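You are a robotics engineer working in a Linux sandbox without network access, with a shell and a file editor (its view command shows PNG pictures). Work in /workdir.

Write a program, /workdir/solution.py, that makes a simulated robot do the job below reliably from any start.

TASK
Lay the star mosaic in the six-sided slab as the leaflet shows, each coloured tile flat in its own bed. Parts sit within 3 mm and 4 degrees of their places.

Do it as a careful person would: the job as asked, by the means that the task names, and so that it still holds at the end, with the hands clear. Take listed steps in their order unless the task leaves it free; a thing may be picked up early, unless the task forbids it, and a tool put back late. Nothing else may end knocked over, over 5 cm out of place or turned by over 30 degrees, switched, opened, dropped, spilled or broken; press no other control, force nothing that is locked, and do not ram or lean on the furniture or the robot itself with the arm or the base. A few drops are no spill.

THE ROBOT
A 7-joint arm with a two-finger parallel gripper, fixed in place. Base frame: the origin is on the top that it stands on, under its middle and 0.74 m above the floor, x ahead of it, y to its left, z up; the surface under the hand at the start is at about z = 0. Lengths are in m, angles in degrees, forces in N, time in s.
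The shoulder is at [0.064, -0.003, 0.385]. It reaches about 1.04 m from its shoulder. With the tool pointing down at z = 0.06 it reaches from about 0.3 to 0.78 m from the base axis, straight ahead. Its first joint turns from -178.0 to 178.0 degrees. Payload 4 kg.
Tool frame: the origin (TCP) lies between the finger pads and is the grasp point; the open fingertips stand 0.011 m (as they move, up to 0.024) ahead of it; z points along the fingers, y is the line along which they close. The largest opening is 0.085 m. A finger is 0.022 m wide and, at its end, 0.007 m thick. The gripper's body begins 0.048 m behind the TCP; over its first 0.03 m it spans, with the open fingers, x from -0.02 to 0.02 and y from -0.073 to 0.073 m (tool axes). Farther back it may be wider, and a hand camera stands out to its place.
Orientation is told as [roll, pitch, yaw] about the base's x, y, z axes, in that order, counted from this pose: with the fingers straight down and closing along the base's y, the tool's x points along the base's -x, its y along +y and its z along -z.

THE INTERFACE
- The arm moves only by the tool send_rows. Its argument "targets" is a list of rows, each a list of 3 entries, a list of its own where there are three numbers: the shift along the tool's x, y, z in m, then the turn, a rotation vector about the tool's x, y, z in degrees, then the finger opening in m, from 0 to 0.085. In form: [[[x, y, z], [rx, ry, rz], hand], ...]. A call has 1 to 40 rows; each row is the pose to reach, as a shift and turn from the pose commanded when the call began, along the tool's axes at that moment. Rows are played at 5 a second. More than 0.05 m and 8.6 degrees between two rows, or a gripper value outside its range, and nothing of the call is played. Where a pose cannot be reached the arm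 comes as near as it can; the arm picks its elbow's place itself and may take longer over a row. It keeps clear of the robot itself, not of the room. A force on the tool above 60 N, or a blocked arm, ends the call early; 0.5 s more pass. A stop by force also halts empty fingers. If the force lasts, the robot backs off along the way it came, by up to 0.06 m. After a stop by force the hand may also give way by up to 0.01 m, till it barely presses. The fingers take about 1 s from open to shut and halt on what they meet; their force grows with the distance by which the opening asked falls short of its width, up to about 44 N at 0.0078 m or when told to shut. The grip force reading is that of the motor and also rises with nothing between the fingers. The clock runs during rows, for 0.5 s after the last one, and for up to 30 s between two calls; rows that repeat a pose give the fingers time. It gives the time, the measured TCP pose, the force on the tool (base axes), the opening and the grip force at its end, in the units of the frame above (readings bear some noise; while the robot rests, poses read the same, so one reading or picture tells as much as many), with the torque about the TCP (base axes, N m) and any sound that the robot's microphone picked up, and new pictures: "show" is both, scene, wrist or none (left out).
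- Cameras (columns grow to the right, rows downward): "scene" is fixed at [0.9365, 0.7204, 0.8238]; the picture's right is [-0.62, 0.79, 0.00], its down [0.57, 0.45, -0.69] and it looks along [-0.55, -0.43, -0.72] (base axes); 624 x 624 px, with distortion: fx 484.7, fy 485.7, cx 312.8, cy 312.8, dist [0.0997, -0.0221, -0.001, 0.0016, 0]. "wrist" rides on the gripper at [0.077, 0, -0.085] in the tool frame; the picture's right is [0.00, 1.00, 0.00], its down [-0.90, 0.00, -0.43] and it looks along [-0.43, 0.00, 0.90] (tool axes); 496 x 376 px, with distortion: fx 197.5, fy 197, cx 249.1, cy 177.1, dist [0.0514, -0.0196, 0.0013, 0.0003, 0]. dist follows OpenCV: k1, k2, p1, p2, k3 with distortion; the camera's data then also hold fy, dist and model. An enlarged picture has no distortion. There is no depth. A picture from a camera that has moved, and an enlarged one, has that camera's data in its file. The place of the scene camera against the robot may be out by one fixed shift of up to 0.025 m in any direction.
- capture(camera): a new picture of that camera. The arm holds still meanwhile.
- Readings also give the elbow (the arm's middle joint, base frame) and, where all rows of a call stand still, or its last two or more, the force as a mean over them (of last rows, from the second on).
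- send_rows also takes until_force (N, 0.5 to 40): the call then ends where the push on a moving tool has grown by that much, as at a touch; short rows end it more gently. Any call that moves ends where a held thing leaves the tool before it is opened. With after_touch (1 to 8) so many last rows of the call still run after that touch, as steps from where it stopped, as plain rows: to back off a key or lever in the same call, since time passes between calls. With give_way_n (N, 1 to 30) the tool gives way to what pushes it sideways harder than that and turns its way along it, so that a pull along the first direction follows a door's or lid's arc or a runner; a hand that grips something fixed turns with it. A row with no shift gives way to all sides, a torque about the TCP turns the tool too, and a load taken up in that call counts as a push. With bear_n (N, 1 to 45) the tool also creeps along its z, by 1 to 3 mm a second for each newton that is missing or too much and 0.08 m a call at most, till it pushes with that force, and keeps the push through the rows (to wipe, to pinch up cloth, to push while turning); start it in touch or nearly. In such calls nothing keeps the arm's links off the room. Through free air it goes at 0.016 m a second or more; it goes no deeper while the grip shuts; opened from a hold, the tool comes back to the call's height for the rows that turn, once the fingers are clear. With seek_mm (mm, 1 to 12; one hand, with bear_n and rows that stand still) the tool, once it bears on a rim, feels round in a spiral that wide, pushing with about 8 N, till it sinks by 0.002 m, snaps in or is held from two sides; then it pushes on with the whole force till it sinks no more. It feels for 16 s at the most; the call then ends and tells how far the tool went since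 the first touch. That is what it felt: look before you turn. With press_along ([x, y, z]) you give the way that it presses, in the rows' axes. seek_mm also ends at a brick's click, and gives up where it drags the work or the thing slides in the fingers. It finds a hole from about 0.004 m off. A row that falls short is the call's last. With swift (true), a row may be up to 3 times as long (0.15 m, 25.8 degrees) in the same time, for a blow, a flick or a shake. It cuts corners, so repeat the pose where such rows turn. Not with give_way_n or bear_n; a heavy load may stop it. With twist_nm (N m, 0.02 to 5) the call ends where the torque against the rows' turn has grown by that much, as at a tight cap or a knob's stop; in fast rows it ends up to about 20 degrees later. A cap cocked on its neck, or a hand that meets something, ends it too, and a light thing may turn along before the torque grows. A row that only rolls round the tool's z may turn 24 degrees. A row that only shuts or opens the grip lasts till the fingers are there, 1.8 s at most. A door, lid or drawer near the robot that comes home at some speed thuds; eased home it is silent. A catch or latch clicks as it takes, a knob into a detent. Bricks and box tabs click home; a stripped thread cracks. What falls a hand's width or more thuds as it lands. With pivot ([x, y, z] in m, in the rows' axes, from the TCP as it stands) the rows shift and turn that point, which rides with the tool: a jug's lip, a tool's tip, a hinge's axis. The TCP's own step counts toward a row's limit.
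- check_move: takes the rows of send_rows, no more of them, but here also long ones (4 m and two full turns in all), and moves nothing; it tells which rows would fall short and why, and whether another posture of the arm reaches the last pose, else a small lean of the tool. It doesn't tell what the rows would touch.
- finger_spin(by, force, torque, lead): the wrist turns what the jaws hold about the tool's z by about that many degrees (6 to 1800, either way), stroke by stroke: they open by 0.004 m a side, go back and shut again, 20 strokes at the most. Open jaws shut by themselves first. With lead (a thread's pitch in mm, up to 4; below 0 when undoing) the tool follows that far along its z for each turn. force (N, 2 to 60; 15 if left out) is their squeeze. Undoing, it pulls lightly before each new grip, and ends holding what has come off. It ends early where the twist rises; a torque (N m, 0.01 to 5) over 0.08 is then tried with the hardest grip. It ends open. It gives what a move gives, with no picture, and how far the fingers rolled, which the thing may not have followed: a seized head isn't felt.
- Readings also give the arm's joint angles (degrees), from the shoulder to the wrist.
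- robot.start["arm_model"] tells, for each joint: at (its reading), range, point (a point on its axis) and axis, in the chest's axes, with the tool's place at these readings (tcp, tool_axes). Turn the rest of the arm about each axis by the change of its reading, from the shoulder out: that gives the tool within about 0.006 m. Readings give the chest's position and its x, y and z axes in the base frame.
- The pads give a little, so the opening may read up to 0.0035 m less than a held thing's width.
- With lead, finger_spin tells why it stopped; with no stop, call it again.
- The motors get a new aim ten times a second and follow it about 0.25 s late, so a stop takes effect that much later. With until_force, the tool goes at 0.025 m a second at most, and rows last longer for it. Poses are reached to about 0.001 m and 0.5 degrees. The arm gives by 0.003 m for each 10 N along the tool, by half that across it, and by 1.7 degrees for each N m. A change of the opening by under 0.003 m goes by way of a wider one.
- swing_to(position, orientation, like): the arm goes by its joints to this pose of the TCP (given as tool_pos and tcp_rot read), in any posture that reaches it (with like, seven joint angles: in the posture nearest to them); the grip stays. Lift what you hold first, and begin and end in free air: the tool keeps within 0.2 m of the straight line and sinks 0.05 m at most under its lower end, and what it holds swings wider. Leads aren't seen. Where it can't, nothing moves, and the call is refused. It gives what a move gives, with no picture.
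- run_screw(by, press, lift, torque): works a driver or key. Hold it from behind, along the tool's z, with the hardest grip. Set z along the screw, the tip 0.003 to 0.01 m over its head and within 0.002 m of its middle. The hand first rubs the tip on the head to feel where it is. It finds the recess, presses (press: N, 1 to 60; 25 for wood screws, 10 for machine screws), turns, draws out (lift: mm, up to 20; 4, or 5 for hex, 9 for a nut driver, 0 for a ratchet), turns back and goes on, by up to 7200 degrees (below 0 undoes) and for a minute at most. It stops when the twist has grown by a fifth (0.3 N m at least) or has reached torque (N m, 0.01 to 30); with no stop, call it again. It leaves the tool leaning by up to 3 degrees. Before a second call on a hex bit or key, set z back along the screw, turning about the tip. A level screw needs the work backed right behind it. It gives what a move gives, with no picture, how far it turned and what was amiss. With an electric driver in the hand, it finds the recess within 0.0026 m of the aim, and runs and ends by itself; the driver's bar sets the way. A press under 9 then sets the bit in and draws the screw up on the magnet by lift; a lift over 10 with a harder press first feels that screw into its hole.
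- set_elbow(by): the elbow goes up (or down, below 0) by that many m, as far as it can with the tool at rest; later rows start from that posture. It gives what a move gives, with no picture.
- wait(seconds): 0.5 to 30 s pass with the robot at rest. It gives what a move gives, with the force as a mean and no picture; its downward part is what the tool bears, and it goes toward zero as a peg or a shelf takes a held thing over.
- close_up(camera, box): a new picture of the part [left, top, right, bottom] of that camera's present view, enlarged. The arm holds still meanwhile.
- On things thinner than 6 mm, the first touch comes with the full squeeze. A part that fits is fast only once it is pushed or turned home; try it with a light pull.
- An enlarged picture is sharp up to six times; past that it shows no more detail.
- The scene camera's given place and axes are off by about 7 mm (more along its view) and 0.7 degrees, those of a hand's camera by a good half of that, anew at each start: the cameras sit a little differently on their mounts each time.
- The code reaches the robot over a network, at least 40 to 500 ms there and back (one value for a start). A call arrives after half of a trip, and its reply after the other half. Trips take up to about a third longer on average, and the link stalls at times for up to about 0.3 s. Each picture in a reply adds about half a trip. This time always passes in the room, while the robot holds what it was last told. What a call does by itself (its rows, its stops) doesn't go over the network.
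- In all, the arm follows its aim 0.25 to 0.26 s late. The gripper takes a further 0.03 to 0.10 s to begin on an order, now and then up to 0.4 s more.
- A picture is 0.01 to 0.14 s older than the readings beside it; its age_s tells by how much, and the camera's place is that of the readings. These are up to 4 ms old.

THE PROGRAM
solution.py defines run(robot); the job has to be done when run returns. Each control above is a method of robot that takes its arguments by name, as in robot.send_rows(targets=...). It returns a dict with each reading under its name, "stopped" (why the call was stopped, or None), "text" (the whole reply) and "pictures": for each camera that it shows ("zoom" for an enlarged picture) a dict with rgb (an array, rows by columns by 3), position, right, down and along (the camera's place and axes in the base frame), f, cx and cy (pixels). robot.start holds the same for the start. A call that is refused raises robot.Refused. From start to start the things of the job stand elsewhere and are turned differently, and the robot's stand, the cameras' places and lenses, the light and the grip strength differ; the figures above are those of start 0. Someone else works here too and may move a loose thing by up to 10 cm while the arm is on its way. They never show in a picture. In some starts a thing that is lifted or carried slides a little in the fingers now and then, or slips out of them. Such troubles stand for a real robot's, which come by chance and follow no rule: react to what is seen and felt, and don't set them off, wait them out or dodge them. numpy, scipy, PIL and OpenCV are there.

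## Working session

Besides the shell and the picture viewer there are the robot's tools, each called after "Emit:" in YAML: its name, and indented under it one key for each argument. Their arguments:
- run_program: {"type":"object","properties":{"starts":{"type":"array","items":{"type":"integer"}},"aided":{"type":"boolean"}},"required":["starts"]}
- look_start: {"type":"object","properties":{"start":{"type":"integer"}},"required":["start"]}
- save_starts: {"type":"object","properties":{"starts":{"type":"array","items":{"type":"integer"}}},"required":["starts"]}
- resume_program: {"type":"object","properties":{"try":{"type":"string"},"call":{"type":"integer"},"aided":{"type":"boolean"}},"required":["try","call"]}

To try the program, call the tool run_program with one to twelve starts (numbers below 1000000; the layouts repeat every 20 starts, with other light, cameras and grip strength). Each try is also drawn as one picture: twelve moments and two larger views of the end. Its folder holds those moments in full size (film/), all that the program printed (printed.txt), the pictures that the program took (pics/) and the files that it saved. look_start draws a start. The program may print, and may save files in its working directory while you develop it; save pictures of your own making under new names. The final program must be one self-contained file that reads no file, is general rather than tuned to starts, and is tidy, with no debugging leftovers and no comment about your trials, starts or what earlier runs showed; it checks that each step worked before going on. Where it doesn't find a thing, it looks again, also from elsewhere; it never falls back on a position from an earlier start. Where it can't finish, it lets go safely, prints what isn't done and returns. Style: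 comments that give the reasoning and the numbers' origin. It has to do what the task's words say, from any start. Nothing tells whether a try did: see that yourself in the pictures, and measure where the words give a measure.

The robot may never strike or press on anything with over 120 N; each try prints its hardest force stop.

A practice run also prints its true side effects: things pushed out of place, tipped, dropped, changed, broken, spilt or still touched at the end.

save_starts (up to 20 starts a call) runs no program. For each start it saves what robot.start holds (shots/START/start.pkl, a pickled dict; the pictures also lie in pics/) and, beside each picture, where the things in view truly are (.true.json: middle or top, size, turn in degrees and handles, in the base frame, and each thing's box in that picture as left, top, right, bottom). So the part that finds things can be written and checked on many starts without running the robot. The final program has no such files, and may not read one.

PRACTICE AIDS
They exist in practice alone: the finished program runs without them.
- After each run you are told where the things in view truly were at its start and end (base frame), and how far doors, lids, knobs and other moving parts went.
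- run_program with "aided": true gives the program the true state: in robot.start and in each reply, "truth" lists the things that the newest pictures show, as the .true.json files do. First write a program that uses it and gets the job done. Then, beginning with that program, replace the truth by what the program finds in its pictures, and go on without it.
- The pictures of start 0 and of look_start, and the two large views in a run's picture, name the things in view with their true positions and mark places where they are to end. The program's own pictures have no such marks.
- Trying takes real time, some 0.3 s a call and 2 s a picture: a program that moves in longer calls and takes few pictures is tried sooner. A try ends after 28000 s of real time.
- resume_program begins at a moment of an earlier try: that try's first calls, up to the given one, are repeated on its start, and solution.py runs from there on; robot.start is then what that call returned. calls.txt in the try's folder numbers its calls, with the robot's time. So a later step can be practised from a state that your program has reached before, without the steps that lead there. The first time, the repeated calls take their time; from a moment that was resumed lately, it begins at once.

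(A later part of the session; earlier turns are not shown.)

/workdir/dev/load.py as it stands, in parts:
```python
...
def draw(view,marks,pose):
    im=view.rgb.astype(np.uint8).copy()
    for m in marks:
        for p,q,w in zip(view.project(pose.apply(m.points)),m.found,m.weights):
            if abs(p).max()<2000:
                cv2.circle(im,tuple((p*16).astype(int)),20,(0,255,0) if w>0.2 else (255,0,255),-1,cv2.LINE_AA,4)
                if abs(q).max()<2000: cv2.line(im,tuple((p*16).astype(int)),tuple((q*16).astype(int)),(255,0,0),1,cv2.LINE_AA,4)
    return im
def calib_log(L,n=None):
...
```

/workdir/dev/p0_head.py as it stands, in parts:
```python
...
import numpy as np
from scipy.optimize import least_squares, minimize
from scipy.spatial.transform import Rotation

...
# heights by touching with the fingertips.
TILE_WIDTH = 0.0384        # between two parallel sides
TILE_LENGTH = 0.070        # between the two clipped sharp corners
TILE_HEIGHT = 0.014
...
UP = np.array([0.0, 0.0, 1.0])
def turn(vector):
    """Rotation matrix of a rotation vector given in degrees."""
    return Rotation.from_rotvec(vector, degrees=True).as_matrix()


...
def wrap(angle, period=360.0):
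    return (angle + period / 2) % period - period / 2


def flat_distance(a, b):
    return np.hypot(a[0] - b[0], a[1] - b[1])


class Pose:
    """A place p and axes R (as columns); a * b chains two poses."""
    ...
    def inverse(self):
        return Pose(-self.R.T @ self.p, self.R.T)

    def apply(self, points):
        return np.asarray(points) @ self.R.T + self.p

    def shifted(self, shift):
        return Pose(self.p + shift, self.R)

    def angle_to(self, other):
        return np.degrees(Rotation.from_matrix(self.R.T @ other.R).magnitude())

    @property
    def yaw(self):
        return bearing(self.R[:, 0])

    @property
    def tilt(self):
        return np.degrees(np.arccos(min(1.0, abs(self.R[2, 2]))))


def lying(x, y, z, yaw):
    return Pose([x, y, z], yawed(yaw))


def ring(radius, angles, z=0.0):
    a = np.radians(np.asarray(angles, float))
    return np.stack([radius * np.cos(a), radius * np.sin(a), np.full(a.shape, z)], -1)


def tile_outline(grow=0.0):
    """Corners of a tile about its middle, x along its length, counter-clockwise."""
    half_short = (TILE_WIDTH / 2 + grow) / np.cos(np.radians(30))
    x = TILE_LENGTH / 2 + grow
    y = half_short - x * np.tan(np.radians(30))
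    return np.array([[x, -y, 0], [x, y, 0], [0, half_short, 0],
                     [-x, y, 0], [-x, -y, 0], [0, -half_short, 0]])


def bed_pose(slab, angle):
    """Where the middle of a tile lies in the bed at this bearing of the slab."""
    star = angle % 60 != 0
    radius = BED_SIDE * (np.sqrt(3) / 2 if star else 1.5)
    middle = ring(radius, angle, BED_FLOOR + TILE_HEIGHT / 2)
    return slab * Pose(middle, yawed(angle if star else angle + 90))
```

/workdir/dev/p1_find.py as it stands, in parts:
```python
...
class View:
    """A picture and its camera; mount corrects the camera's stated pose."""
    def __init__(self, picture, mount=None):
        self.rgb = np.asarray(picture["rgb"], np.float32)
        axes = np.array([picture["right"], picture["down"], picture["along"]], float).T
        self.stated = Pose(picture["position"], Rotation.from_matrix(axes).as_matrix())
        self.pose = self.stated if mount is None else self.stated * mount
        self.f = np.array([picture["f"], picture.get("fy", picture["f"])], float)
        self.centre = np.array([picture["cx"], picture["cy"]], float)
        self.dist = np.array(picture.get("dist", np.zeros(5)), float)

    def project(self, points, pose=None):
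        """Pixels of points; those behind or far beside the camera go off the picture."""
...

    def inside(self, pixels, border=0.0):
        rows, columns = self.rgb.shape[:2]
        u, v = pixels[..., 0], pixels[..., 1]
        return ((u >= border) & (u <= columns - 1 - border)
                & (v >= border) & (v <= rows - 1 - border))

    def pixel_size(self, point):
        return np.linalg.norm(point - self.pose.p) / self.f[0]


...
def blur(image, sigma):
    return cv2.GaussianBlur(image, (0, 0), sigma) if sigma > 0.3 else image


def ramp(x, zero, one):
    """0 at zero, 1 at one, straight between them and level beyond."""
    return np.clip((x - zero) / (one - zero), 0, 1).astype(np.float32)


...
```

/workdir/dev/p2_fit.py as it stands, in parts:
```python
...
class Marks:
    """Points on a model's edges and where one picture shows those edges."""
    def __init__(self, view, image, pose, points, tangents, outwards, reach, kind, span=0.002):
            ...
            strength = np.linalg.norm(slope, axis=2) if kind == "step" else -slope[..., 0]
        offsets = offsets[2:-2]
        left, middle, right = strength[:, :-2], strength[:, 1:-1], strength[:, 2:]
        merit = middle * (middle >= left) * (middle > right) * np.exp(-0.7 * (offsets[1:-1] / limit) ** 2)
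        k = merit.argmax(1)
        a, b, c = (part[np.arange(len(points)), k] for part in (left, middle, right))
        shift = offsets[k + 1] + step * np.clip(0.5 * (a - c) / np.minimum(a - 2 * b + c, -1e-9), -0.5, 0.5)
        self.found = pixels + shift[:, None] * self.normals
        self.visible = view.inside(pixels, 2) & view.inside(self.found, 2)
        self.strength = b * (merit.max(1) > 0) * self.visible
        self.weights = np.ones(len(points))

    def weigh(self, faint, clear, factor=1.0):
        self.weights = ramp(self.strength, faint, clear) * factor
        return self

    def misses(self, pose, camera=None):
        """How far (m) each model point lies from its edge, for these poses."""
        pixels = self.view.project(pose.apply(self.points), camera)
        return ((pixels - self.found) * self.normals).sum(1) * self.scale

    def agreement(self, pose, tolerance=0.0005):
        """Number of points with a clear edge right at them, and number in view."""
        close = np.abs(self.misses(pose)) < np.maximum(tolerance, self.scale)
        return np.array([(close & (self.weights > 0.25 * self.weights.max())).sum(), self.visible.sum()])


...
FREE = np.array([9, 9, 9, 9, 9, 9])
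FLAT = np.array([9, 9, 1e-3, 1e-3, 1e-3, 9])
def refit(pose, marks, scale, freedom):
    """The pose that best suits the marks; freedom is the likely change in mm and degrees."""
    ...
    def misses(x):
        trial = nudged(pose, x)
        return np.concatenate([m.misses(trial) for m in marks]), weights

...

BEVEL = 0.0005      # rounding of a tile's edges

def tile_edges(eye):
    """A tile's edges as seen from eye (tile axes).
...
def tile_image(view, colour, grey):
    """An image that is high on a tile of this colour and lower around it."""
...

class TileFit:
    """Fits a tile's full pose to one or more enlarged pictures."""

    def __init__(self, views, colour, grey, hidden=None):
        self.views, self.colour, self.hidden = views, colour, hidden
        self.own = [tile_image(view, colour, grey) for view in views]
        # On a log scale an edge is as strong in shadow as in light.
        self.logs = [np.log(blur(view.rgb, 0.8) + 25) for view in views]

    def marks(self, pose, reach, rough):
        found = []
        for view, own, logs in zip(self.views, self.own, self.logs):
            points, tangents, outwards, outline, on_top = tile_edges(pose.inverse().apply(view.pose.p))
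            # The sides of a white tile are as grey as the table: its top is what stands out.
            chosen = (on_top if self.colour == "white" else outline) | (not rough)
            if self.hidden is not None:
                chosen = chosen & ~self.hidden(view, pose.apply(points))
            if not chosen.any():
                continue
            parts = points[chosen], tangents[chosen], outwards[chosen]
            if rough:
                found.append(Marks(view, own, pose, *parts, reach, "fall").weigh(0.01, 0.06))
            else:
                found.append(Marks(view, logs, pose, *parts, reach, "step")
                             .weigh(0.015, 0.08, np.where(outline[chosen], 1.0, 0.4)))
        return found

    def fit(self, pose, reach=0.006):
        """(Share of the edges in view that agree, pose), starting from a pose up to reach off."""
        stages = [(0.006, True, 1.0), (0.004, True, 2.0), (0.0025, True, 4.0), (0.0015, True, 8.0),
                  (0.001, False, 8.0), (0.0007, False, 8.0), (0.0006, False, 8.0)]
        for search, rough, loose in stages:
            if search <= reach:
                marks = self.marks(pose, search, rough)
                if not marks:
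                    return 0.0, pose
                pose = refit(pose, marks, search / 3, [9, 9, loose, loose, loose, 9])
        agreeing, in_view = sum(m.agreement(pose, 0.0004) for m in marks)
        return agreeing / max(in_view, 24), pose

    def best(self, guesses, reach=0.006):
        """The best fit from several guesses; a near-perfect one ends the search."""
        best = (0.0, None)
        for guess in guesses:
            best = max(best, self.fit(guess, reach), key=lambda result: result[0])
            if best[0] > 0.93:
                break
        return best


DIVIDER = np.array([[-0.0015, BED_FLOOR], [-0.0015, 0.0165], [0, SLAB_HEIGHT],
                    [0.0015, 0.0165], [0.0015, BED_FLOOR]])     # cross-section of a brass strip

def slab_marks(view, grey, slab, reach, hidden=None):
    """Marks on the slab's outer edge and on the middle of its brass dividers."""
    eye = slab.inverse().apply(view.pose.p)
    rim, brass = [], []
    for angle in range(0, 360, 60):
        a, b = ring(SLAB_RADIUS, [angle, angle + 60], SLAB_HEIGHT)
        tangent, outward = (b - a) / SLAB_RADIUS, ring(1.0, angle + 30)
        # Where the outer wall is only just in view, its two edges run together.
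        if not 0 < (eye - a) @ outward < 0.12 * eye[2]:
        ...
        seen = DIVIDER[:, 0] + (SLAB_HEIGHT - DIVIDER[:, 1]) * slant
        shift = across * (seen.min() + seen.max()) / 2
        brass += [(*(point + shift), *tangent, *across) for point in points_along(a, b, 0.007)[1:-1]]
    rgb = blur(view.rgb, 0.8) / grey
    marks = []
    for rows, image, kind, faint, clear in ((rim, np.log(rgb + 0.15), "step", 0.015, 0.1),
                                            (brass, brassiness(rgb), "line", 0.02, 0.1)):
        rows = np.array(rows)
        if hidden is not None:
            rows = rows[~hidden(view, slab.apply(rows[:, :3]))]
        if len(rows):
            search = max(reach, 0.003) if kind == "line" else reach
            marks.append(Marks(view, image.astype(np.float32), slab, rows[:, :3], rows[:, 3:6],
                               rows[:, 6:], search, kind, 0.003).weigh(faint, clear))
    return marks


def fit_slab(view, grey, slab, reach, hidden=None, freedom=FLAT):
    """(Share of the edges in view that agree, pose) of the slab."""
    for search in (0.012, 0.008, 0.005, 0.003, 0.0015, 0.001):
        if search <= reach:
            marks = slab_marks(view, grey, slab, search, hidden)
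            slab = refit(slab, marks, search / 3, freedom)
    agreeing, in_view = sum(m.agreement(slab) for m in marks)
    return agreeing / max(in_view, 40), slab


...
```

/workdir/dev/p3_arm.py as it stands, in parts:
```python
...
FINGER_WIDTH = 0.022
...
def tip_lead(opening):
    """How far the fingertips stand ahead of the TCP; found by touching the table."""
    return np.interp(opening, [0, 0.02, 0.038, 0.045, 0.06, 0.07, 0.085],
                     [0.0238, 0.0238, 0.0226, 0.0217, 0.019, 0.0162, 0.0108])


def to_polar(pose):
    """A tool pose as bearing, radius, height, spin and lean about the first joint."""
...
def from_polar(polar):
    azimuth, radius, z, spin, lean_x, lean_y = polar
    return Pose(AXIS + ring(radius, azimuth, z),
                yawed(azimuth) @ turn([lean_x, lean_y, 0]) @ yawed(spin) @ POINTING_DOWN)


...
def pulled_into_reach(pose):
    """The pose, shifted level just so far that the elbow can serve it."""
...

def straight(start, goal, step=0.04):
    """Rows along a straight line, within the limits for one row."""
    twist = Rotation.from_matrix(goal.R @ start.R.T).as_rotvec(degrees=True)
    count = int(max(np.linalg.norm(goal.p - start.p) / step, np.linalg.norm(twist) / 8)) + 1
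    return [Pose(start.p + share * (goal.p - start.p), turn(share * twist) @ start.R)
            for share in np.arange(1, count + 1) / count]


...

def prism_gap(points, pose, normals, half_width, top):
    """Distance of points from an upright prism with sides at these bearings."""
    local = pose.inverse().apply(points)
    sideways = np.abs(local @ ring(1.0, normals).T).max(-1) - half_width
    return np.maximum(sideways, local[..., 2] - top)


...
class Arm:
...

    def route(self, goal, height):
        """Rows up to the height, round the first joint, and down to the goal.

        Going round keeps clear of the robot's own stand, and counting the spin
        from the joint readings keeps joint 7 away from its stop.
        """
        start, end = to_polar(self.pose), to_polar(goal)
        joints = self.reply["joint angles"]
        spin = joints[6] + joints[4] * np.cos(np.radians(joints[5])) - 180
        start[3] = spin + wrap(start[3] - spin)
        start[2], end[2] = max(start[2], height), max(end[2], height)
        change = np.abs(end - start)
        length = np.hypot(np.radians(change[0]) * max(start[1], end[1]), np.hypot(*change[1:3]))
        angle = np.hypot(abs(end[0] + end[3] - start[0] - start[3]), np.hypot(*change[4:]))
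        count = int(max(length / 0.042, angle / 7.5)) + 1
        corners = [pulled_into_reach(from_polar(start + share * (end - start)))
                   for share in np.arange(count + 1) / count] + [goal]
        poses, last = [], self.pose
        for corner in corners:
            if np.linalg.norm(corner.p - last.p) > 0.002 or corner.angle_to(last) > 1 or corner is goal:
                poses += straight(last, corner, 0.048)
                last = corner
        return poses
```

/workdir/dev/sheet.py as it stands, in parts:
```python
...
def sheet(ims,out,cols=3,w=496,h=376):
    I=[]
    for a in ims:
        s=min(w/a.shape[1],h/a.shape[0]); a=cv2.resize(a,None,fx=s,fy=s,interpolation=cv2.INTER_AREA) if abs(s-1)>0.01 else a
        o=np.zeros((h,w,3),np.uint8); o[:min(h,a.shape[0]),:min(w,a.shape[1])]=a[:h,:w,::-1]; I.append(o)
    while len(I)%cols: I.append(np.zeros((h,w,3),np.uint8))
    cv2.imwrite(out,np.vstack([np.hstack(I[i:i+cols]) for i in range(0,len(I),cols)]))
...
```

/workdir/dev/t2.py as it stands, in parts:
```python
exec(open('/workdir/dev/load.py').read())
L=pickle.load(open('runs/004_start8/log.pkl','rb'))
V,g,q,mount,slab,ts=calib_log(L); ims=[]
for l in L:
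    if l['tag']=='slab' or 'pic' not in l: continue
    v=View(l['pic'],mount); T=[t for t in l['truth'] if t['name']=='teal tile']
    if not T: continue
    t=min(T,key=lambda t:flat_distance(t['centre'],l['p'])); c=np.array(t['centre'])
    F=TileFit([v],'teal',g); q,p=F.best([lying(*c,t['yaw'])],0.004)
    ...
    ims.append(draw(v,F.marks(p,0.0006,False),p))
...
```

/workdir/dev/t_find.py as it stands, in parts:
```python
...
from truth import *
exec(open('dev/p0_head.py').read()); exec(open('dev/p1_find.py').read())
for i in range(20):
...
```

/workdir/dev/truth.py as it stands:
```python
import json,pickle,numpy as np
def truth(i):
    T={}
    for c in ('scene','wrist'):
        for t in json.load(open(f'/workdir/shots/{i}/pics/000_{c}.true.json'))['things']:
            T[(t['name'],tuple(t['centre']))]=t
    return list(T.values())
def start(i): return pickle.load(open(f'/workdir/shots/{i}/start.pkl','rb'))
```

View /workdir/view/a.png

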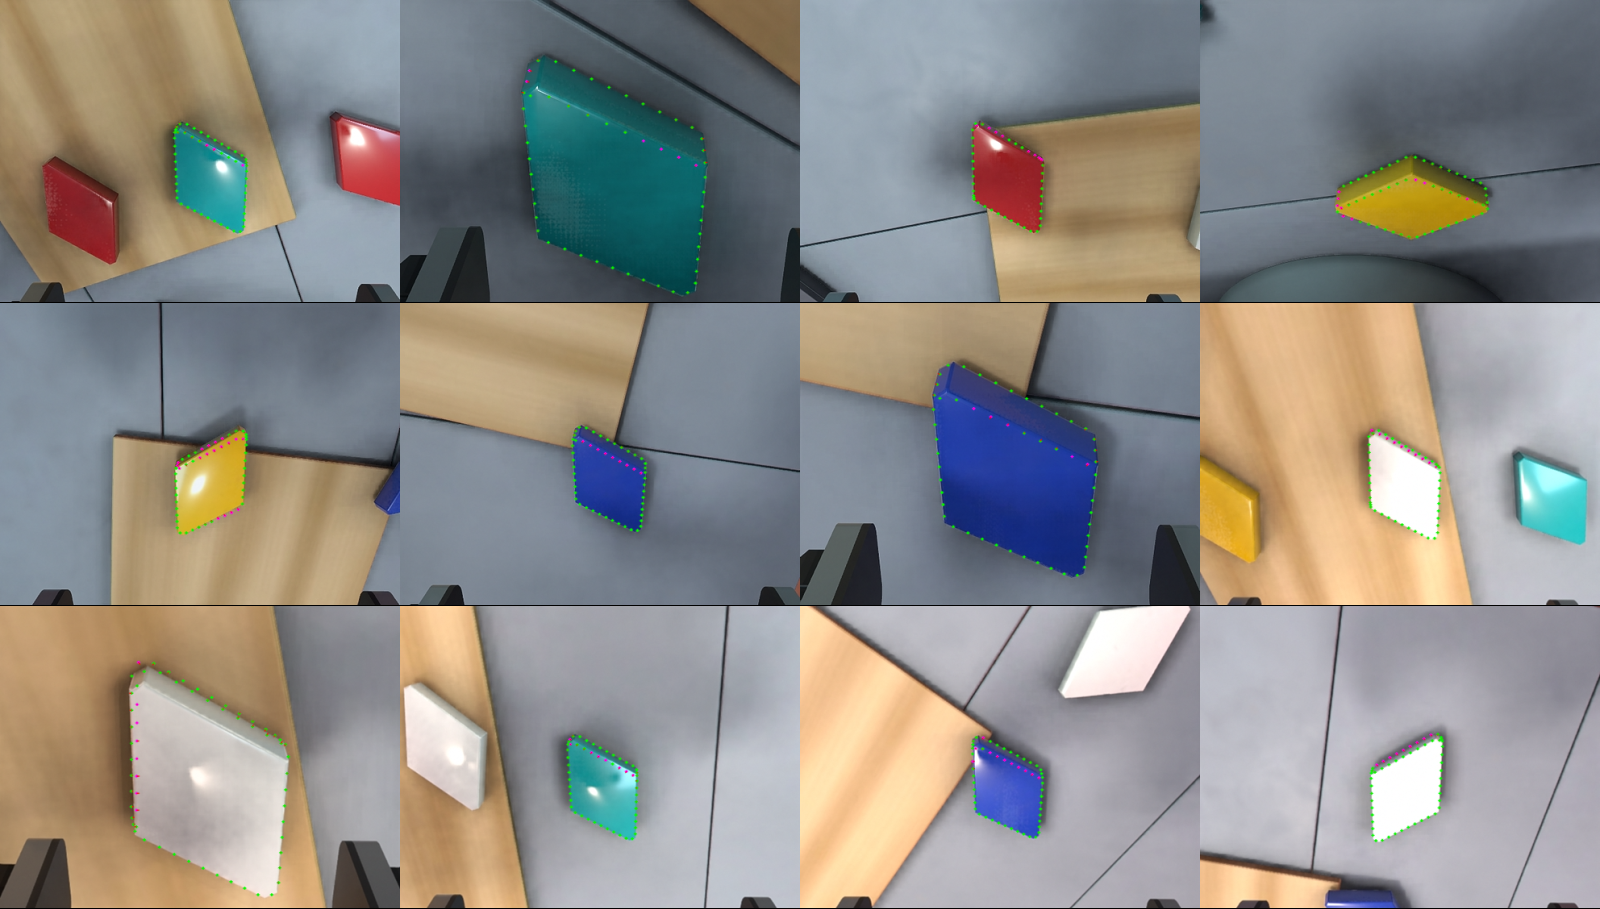

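```bash
cd /workdir; sed -i 's/best = (0.0, None)/best = (-1.0, None)/' dev/p2_fit.py; python dev/t2.py
```

```text
mid [0.3281 0.0933 0.0898] cam h 0.155 [ 0.309 -0.095  0.015] 0.00 [0. 0. 0.] yaw 0.0 tilt 0.0 1577.0
rim [0.3281 0.0933 0.0898] cam h 0.155 [ 0.309 -0.095  0.015] 0.00 [0. 0. 0.] yaw 0.0 tilt 0.0 1064.1
rim [0.3281 0.0933 0.0898] cam h 0.155 [ 0.309 -0.095  0.015] 0.00 [0. 0. 0.] yaw 0.0 tilt 0.0 1270.8
 [0.5091 0.4034 0.0982] cam h 0.172 [0.508 0.404 0.007] 0.93 [-2.7 -0.5 -5.7] yaw 0.3 tilt 1.7 197.5
tile [0.5086 0.4039 0.0609] cam h 0.134 [0.508 0.404 0.007] 0.74 [-8.  -2.4 -9. ] yaw 1.5 tilt 6.2 833.5
tile [0.5088 0.4039 0.0611] cam h 0.134 [0.508 0.404 0.007] 0.89 [ 0.2 -3.4 -3.2] yaw 0.2 tilt 0.6 833.5
tile [0.51   0.3949 0.0843] cam h 0.183 [0.508 0.404 0.007] 0.79 [ 0.  -2.  -2.5] yaw 0.4 tilt 1.0 977.5
tile [0.5065 0.414  0.0749] cam h 0.099 [0.508 0.404 0.007] 0.85 [ 0.5 -5.8 -3.5] yaw 0.5 tilt 0.2 814.9
tile [0.5144 0.4051 0.0737] cam h 0.106 [0.508 0.404 0.007] 0.81 [-7.5 -3.1 -5.8] yaw 1.7 tilt 3.4 824.1
tile [0.5075 0.4034 0.0627] cam h 0.136 [0.508 0.404 0.007] 0.96 [-1.3 -1.2 -1.7] yaw 0.3 tilt 1.8 833.5
pregrasp [0.5077 0.4049 0.0323] cam h 0.106 [0.508 0.404 0.007] 0.96 [-1.5 -0.2 -1.5] yaw 0.3 tilt 1.2 690.4
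grasp [0.5077 0.4049 0.0327] cam h 0.106 [0.508 0.405 0.007] 0.94 [-1.  -0.6 -1.2] yaw -0.1 tilt 1.6 696.5
held [0.5079 0.4042 0.08  ] cam h 0.106 [0.508 0.404 0.055] 0.89 [-1.9 -0.1 -2.7] yaw 0.5 tilt 0.3 690.4
dropped [0.5088 0.4053 0.0376] cam h 0.111 [0.51  0.404 0.007] 0.91 [-1.6 -0.7 -1.2] yaw 0.3 tilt 1.8 722.9
{'at': [76.86, 22.67, -5.79, 91.86, 2.45, 65.59, 96.77], 'range': [[-175.0, 175.0], [-126.0, 126.0], [-175.0, 175.0], [2.0, 145.0], [-175.0, 175.0], [-117.0, 117.0], [-175.0, 175.0]], 'point': [[0.06, 0.0, -0.1283], [0.0652, -0.0012, 0.0], [0.0899, 0.0763, 0.1942], [0.102, 0.1561, 0.3885], [0.1181, 0.3454, 0.3027], [0.1293, 0.4413, 0.2589], [0.1292, 0.4413, 0.0915]], 'axis': [[0.0, 0.0, 1.0], [-0.9738, 0.2273, 0.0], [-0.0876, -0.3753, -0.9228], [-0.99, 0.1356, 0.0389], [-0.1076, -0.9043, 0.4131], [-0.993, 0.1182, 0.0], [0.0, -0.0001, 1.0]], 'slides': [False, False, False, False, False, False, False], 'tcp': [0.1292, 0.4413, -0.0506], 'tool_axes': [[-1.0, 0.0003, 0.0], [0.0003, 1.0, 0.0001], [0.0, 0.0001, -1.0]]}
```

View /workdir/view/a.png

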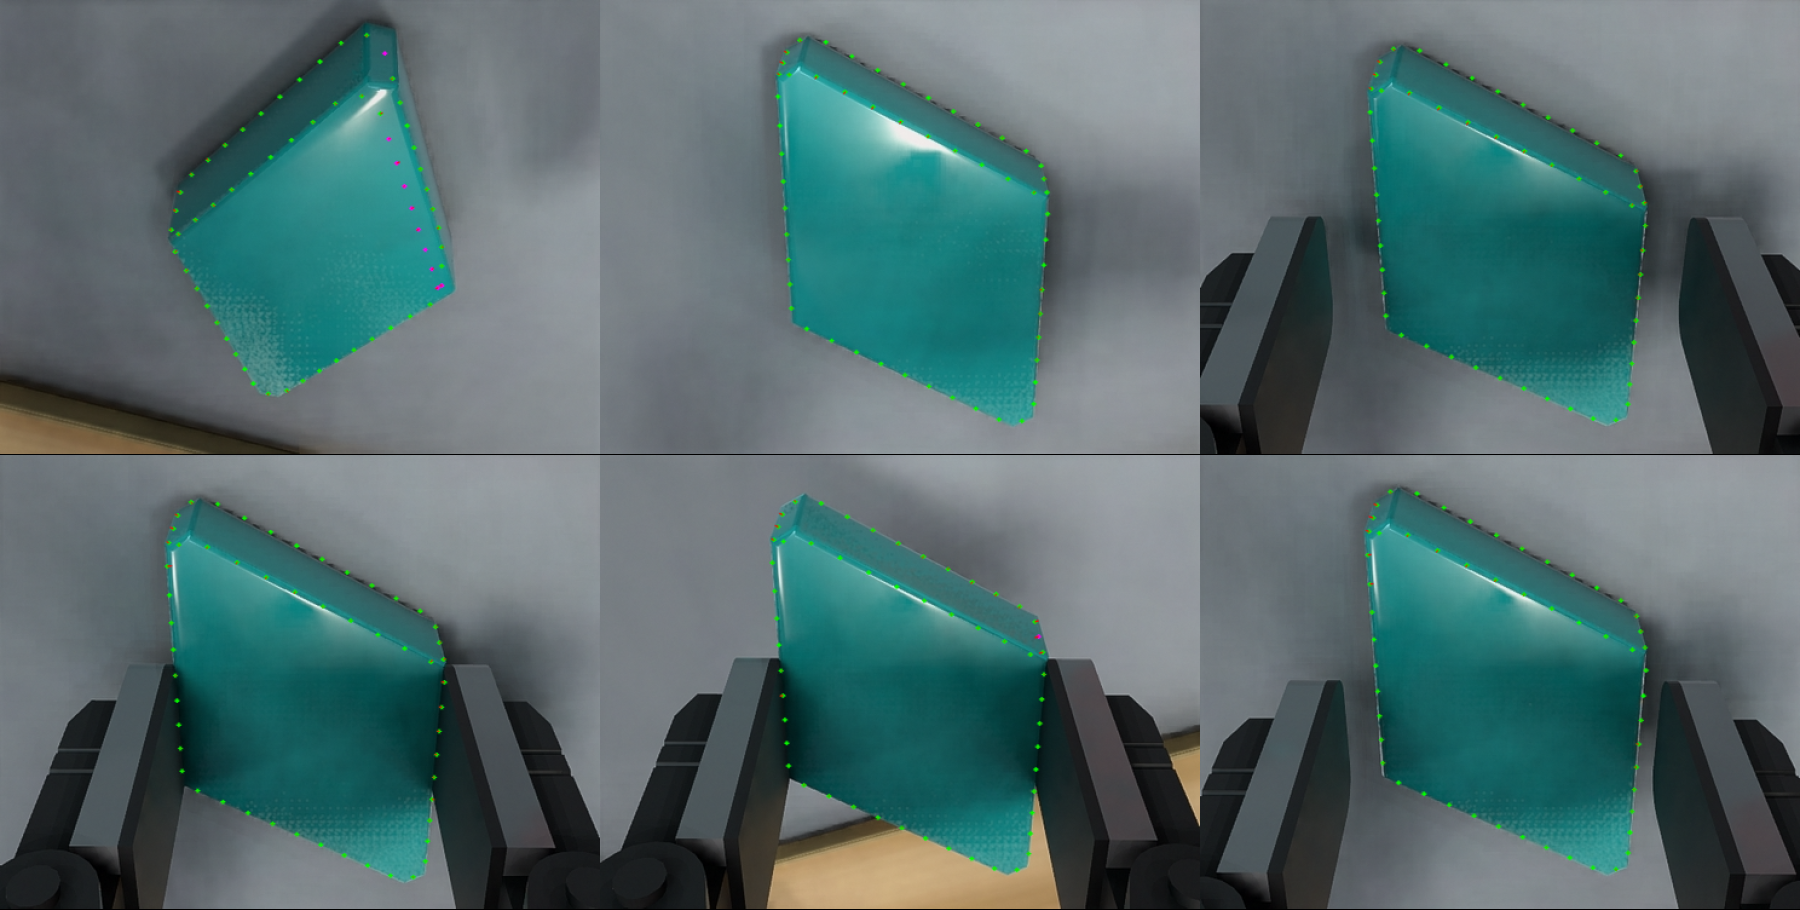

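```bash
cd /workdir; cat > dev/t3.py <<'E'
exec(open('/workdir/dev/load.py').read())
D=[]
for run in ('006_start6','006_start7','006_start17'):
    L=pickle.load(open(f'runs/{run}/log.pkl','rb'))
    V,g,q,mount,slab,ts=calib_log(L)
    for l in L:
        if l['tag'] not in('far','near'): continue
        v=View(l['pic'],mount); col=l['name'].split()[0]
        t=min([t for t in l['truth'] if t['name']==l['name']],key=lambda t:flat_distance(t['centre'],l['at']))
        D.append((l['tag'],col,TileFit([v],col,g),t))
for TILE_WIDTH,TILE_LENGTH,BEVEL in [(.0384,.07,.0005),(.0381,.07,.0005),(.0381,.07,.001),(.0381,.07,.0015),(.0384,.07,.0015),(.0381,.069,.001),(.0378,.07,.001)]:
    out={}
    for tag,col,F,t in D:
        if t['tilt']: continue
        c=np.array(t['centre']); p=lying(*c,t['yaw'])
        for s,r in ((.006,1),(.003,1),(.0015,1),(.001,0),(.0007,0),(.0006,0)):
            M=F.marks(p,s,r); p=refit(p,M,s/3,[9,9,9,1e-3,1e-3,9])
        w=M[0].weights>.5
        out.setdefault((tag,col=='white'),[]).append(((p.p[2]-c[2])*1000,np.median(abs(M[0].misses(p)[w]))*1000))
    print(TILE_WIDTH,TILE_LENGTH,BEVEL,' | '.join('%s%s z %.2f sd %.2f res %.3f'%(k[0],' W'*k[1],np.mean(v,0)[0],np.std(v,0)[0],np.mean(v,0)[1]) for k,v in out.items()))
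E
python dev/t3.py
```

```text
0.0384 0.07 0.0005 far z -4.17 sd 1.02 res 0.100 | near z -3.08 sd 0.48 res 0.085 | far W z -2.16 sd 1.03 res 0.062 | near W z 0.65 sd 2.87 res 0.139
0.0381 0.07 0.0005 far z -3.00 sd 1.30 res 0.108 | near z -2.24 sd 0.48 res 0.080 | far W z -0.80 sd 1.04 res 0.083 | near W z 0.49 sd 2.27 res 0.126
0.0381 0.07 0.001 far z -1.96 sd 1.29 res 0.089 | near z -1.40 sd 0.46 res 0.066 | far W z -0.21 sd 1.09 res 0.081 | near W z 2.05 sd 2.69 res 0.128
0.0381 0.07 0.0015 far z -1.13 sd 1.29 res 0.077 | near z -0.65 sd 0.38 res 0.048 | far W z 0.56 sd 1.22 res 0.051 | near W z 2.75 sd 2.66 res 0.121
0.0384 0.07 0.0015 far z -2.49 sd 1.23 res 0.075 | near z -1.48 sd 0.43 res 0.052 | far W z -1.00 sd 1.24 res 0.054 | near W z 2.00 sd 2.97 res 0.119
0.0381 0.069 0.001 far z -1.54 sd 1.18 res 0.091 | near z -1.23 sd 0.48 res 0.075 | far W z 0.08 sd 1.05 res 0.070 | near W z 2.32 sd 2.86 res 0.151
0.0378 0.07 0.001 far z -0.52 sd 1.37 res 0.091 | near z -0.40 sd 0.52 res 0.068 | far W z 1.25 sd 1.14 res 0.081 | near W z 2.84 sd 2.52 res 0.141
```

```bash
cd /workdir; sed -i 's/in \[(.0384,.07,.0005).*\]:/in [(.0381,.07,.0015),(.0381,.07,.002),(.0381,.07,.0025),(.0384,.07,.002),(.0381,.071,.002),(.0381,.069,.002),(.038,.07,.0017)]:/' dev/t3.py; cat >> dev/t3.py <<'E'
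TILE_WIDTH,TILE_LENGTH,BEVEL=.0381,.07,.0018
ims=[]
for tag,col,F,t in D:
    if col=='white' and tag=='near':
        c=np.array(t['centre']); q,p=F.fit(lying(*c,t['yaw']),0.004); ims.append(draw(F.views[0],F.marks(p,.0006,0),p)); print(q,(p.p-c)*1000,p.tilt,t['tilt'])
sheet(ims,'view/a.png',3,600,455)
E
python dev/t3.py
```

```text
0.0381 0.07 0.0015 far z -1.13 sd 1.29 res 0.077 | near z -0.65 sd 0.38 res 0.048 | far W z 0.56 sd 1.22 res 0.051 | near W z 2.75 sd 2.66 res 0.121
0.0381 0.07 0.002 far z -0.26 sd 1.45 res 0.073 | near z 0.19 sd 0.39 res 0.052 | far W z 1.38 sd 1.14 res 0.044 | near W z 2.60 sd 2.50 res 0.059
0.0381 0.07 0.0025 far z 0.73 sd 1.39 res 0.081 | near z 1.08 sd 0.44 res 0.061 | far W z 1.89 sd 0.78 res 0.045 | near W z 3.40 sd 2.49 res 0.071
0.0384 0.07 0.002 far z -1.65 sd 1.34 res 0.067 | near z -0.69 sd 0.33 res 0.053 | far W z -0.35 sd 0.92 res 0.043 | near W z 2.87 sd 3.05 res 0.097
0.0381 0.071 0.002 far z -0.22 sd 1.44 res 0.071 | near z 0.21 sd 0.36 res 0.050 | far W z 1.36 sd 1.25 res 0.044 | near W z 2.54 sd 2.51 res 0.068
0.0381 0.069 0.002 far z 0.11 sd 1.38 res 0.078 | near z 0.45 sd 0.41 res 0.061 | far W z 1.52 sd 1.25 res 0.045 | near W z 2.74 sd 2.62 res 0.064
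0.038 0.07 0.0017 far z -0.34 sd 1.45 res 0.075 | near z 0.02 sd 0.42 res 0.047 | far W z 1.41 sd 1.21 res 0.049 | near W z 3.30 sd 2.58 res 0.117
0.9615384615384616 [-1.07066053  0.67130313  0.68786865] 2.5596136491299366 0
1.0 [-0.2955955   1.30417212  1.03209677] 1.792569261026011 0
0.9807692307692307 [0.92305951 1.6717025  0.80942774] 2.3858814592181514 0
0.9807692307692307 [ 0.15978567 -0.11227568  0.89685192] 1.7445078099962983 0
0.9807692307692307 [ 0.411109   -0.08464523  0.94511171] 2.475412540620583 0
1.0 [-0.01929246 -1.07833993  2.55655447] 16.231715836183106 20
```

View /workdir/view/a.png

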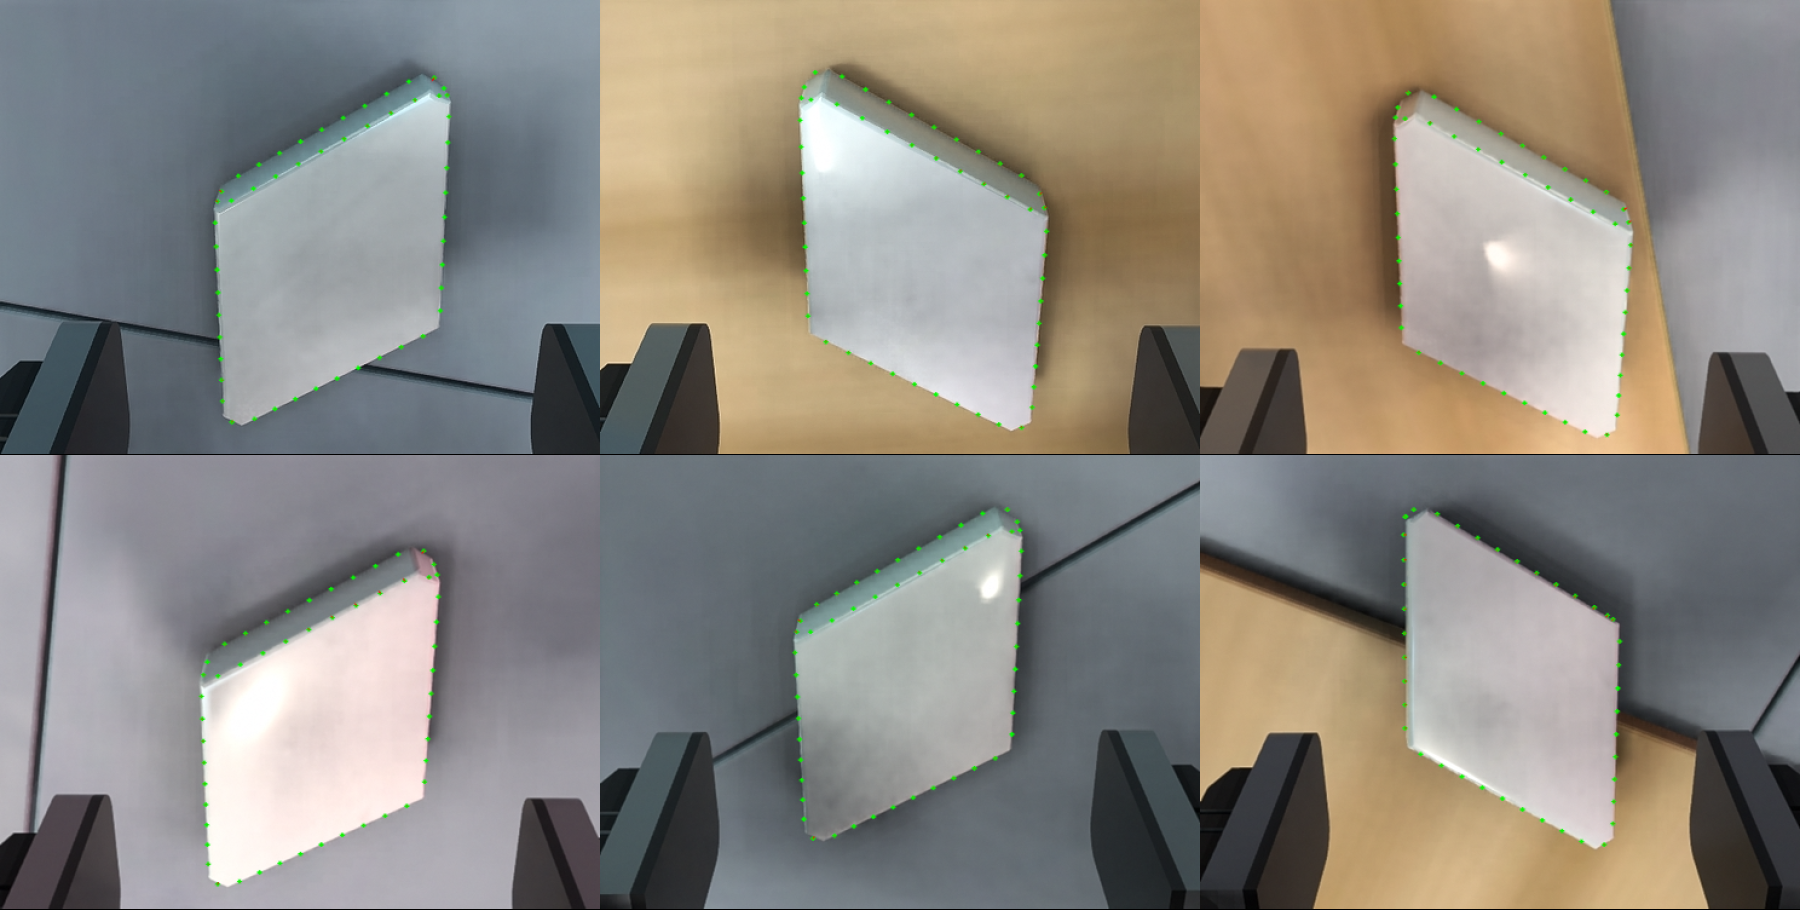

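```bash
cd /workdir; python - <<'E'
s=open('dev/p0_head.py').read()
s=s.replace("TILE_WIDTH = 0.0384 ","TILE_WIDTH = 0.0381 ").replace("from scipy.optimize import least_squares, minimize\n","")
s=s.replace('''def bed_pose(''','''def tile_corners(tile, grow=0.0):
    """The twelve corners of a tile at this pose."""
    outline, lift = tile_outline(grow), UP * TILE_HEIGHT / 2
    return tile.apply(np.concatenate([outline + lift, outline - lift]))


def bed_pose(''')
open('dev/p0_head.py','w').write(s)

s=open('dev/p1_find.py').read()
s=s.replace('''        self.dist = np.array(picture.get("dist", np.zeros(5)), float)
''','''        self.dist = np.array(picture.get("dist", np.zeros(5)), float)
        self.covered = np.zeros(self.rgb.shape[:2], np.uint8)
''')
a=s.index('    def inside('); b=s.index('    def pixel_size')
s=s[:a]+'''    def cover(self, solids):
        """Marks the parts of the picture that these convex solids hide."""
        for corners in solids:
            pixels = self.project(corners)
            pixels = pixels[pixels[:, 0] > -1e4]
            if len(pixels) > 2:
                cv2.fillConvexPoly(self.covered, cv2.convexHull(pixels.astype(np.int32)), 1)
        return self

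    def shows(self, pixels, border=0):
        rows, columns = self.covered.shape
        u, v = np.round(pixels[..., 0]).astype(int), np.round(pixels[..., 1]).astype(int)
        return ((u >= border) & (u < columns - border) & (v >= border) & (v < rows - border)
                & (self.covered[v.clip(0, rows - 1), u.clip(0, columns - 1)] == 0))

'''+s[b:]
s=s.replace("view.inside(","view.shows(")
open('dev/p1_find.py','w').write(s)

s=open('dev/p2_fit.py').read()
s=s.replace("view.inside(","view.shows(").replace("BEVEL = 0.0005      # rounding of a tile's edges","BEVEL = 0.0018      # rounding of a tile's edges")
a=s.index('class TileFit'); b=s.index('DIVIDER = ')
s=s[:a]+'''class TileFit:
    """Fits a tile's pose to an enlarged picture; edges below floor are hidden."""

    def __init__(self, view, colour, grey, floor=-1.0):
        self.view, self.colour, self.floor = view, colour, floor
        self.own = tile_image(view, colour, grey)
        # On a log scale an edge is as strong in shadow as in light.
        self.logs = np.log(blur(view.rgb, 0.8) + 25)

    def marks(self, pose, reach, rough):
        points, tangents, outwards, outline, on_top = tile_edges(pose.inverse().apply(self.view.pose.p))
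        open_to_view = pose.apply(points)[:, 2] > self.floor
        if not rough:
            marks = Marks(self.view, self.logs, pose, points, tangents, outwards, reach, "step")
            marks.visible &= open_to_view
            return marks.weigh(0.015, 0.08, np.where(outline, 1.0, 0.4))
        marks = Marks(self.view, self.own, pose, points, tangents, outwards, reach, "fall")
        # The sides of a white tile are as grey as the table: its top is what stands out.
        marks.visible &= open_to_view & (on_top if self.colour == "white" else outline)
        return marks.weigh(0.01, 0.06)

    def fit(self, pose, reach=0.006, freedom=FREE):
        """(Share of the edges in view that agree, pose), starting from a pose up to reach off.

        Height and tilt show only faintly, so they are let loose as the search narrows.
        """
        stages = [(0.006, True, 1.0), (0.004, True, 2.0), (0.0025, True, 4.0), (0.0015, True, 8.0),
                  (0.001, False, 8.0), (0.0007, False, 8.0), (0.0006, False, 8.0)]
        for search, rough, loose in stages:
            if search <= reach:
                marks = self.marks(pose, search, rough)
                pose = refit(pose, [marks], search / 3, np.minimum(freedom, [9, 9, loose, loose, loose, 9]))
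        agreeing, in_view = marks.agreement(pose, 0.0004)
        return agreeing / max(in_view, 24), pose

    def at_height(self, pose, z):
        """The pose laid level and slid along the line of sight to this height."""
        sight = pose.p - self.view.pose.p
        return lying(*(pose.p + sight * (z - pose.p[2]) / sight[2]), pose.yaw)

    def best(self, guesses, levels, slack):
        """The best fit from several guesses; a near-perfect one ends the search.

        A fit that is nearly level and within slack of a likely height is taken to
        lie just so, which is more exact than what the picture alone tells.
        """
        share, pose = -1.0, None
        for guess in guesses:
            share, pose = max((share, pose), self.fit(guess), key=lambda result: result[0])
            if share > 0.93:
                break
        level = min(levels, key=lambda z: abs(z - pose.p[2]))
        if pose.tilt < 5 and abs(level - pose.p[2]) < slack:
            level_share, level_pose = self.fit(self.at_height(pose, level), 0.001, FLAT)
            if level_share > share - 0.12:
                return max(share, level_share), level_pose
        return share, pose


'''+s[b:]
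s=s.replace("self.strength = b * (merit.max(1) > 0) * self.visible","self.strength = b * (merit.max(1) > 0)")
s=s.replace("ramp(self.strength, faint, clear) * factor","ramp(self.strength, faint, clear) * self.visible * factor")
s=s.replace("def slab_marks(view, grey, slab, reach, hidden=None)","def slab_marks(view, grey, slab, reach)")
s=s.replace('''        if hidden is not None:
            rows = rows[~hidden(view, slab.apply(rows[:, :3]))]
        if len(rows):
            search = max(reach, 0.003) if kind == "line" else reach
            marks.append(Marks(view, image.astype(np.float32), slab, rows[:, :3], rows[:, 3:6],
                               rows[:, 6:], search, kind, 0.003).weigh(faint, clear))
''','''        search = max(reach, 0.003) if kind == "line" else reach
        marks.append(Marks(view, image.astype(np.float32), slab, rows[:, :3], rows[:, 3:6],
                           rows[:, 6:], search, kind, 0.003).weigh(faint, clear))
''')
s=s.replace("reach, hidden=None, freedom=FLAT","reach, freedom=FLAT").replace("slab, search, hidden)","slab, search)")
open('dev/p2_fit.py','w').write(s)

s=open('dev/p3_arm.py').read()
s=s.replace('''def prism_gap(''','''def hand_outline(opening):
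    """Convex solids (tool axes) that cover the hand in its camera's picture."""
    lead, half = tip_lead(opening) + 0.002, opening / 2
    solids = [[(x, y, -0.04) for x in (-0.04, 0.03) for y in (-0.075, 0.075)]]
    for side in (-1, 1):
        knuckle = [(x, side * y, lead - 0.04) for x in (-0.014, 0.02) for y in (half - 0.003, half + 0.03)]
        tip = [(x, side * y, lead) for x in (-0.013, 0.013) for y in (half - 0.002, half + 0.012)]
        root = [(x, side * y, -0.048) for x in (-0.02, 0.024) for y in (0.01, 0.078)]
        solids += [tip + knuckle, knuckle + root]
    return solids


def grip_on(side, pitch, depth):
    """The tool's pose in a tile's axes, closing along the bearing side.

    The hand leans by pitch about its closing line, the lower corner of each
    fingertip is depth below the tile's top, and the part of the pads that
    touches is centred on the tile, so that it hangs level.
    """
    y = ring(1.0, side)
    z = turn(pitch * y) @ -UP
    x = np.cross(y, z)
    tip = UP * (TILE_HEIGHT / 2 - depth + FINGER_WIDTH / 2 * abs(x[2]))
    across, back = np.meshgrid(np.linspace(-0.5, 0.5, 23) * FINGER_WIDTH, np.linspace(0, 0.02, 41))
    pad = tip + np.outer(across, x) - np.outer(back, z)
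    tip = tip - pad[pad[:, 2] < TILE_HEIGHT / 2].mean(0) * [1, 1, 0]
    return Pose(tip - tip_lead(TILE_WIDTH if side else TILE_LENGTH) * z, np.array([x, y, z]).T)


def prism_gap(''')
a=s.index('    def route(')
s=s[:a]+'''    @property
    def spin(self):
        """The spin counted from the joint readings, so a full turn is not lost."""
        joints = self.reply["joint angles"]
        rough = joints[6] + joints[4] * np.cos(np.radians(joints[5])) - 180
        return rough + wrap(to_polar(self.pose)[3] - rough)

    def route(self, goal, height, timing=1.0):
        """Rows up to the height, round the first joint, and down to the goal.

        Going round keeps clear of the robot's own stand. With a timing above 1
        the hand does its spinning late, with one below 1 early.
        """
        start, end = to_polar(self.pose), to_polar(goal)
        start[3] = self.spin
        start[2], end[2] = max(start[2], height), max(end[2], height)
        shares = np.linspace(0, 1, 41)[:, None] ** [1, 1, 1, timing, 1, 1]
        corners = [pulled_into_reach(from_polar(polar)) for polar in start + shares * (end - start)]
        dense = [self.pose]
        for corner in corners + [goal]:
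            dense += straight(dense[-1], corner, 0.01, 2)
        rows = [self.pose]
        for pose, following in zip(dense, dense[1:]):
            if np.linalg.norm(following.p - rows[-1].p) > 0.045 or following.angle_to(rows[-1]) > 8:
                rows.append(pose)
        return rows[1:] + [goal]
'''
s=s.replace('''def straight(start, goal, step=0.04):''','''def straight(start, goal, step=0.04, turn_step=8.0):''').replace("np.linalg.norm(twist) / 8))","np.linalg.norm(twist) / turn_step))")
open('dev/p3_arm.py','w').write(s)
E
cat > dev/t4.py <<'E'
exec(open('/workdir/dev/load.py').read())
ims=[]
L=pickle.load(open('runs/006_start17/log.pkl','rb')); V,g,q,mount,slab,ts=calib_log(L)
def show(l,mount,op):
    v=View(l['pic'],mount); P=Pose(l['p'],l['R']); v.cover([P.apply(s) for s in hand_outline(op)])
    im=v.rgb.copy(); im[...,0]+=60*v.covered; ims.append(im.clip(0,255).astype(np.uint8))
show([l for l in L if l['tag']=='wide'][0],mount,0.085); show([l for l in L if l['tag']=='near'][0],mount,0.056)
L=pickle.load(open('runs/004_start8/log.pkl','rb')); V,g,q,mount,slab,ts=calib_log(L)
show([l for l in L if l['tag']=='held'][0],mount,0.0385)
sheet(ims,'view/a.png',3,500,380)
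E
python dev/t4.py
```

```text
(no output)
```

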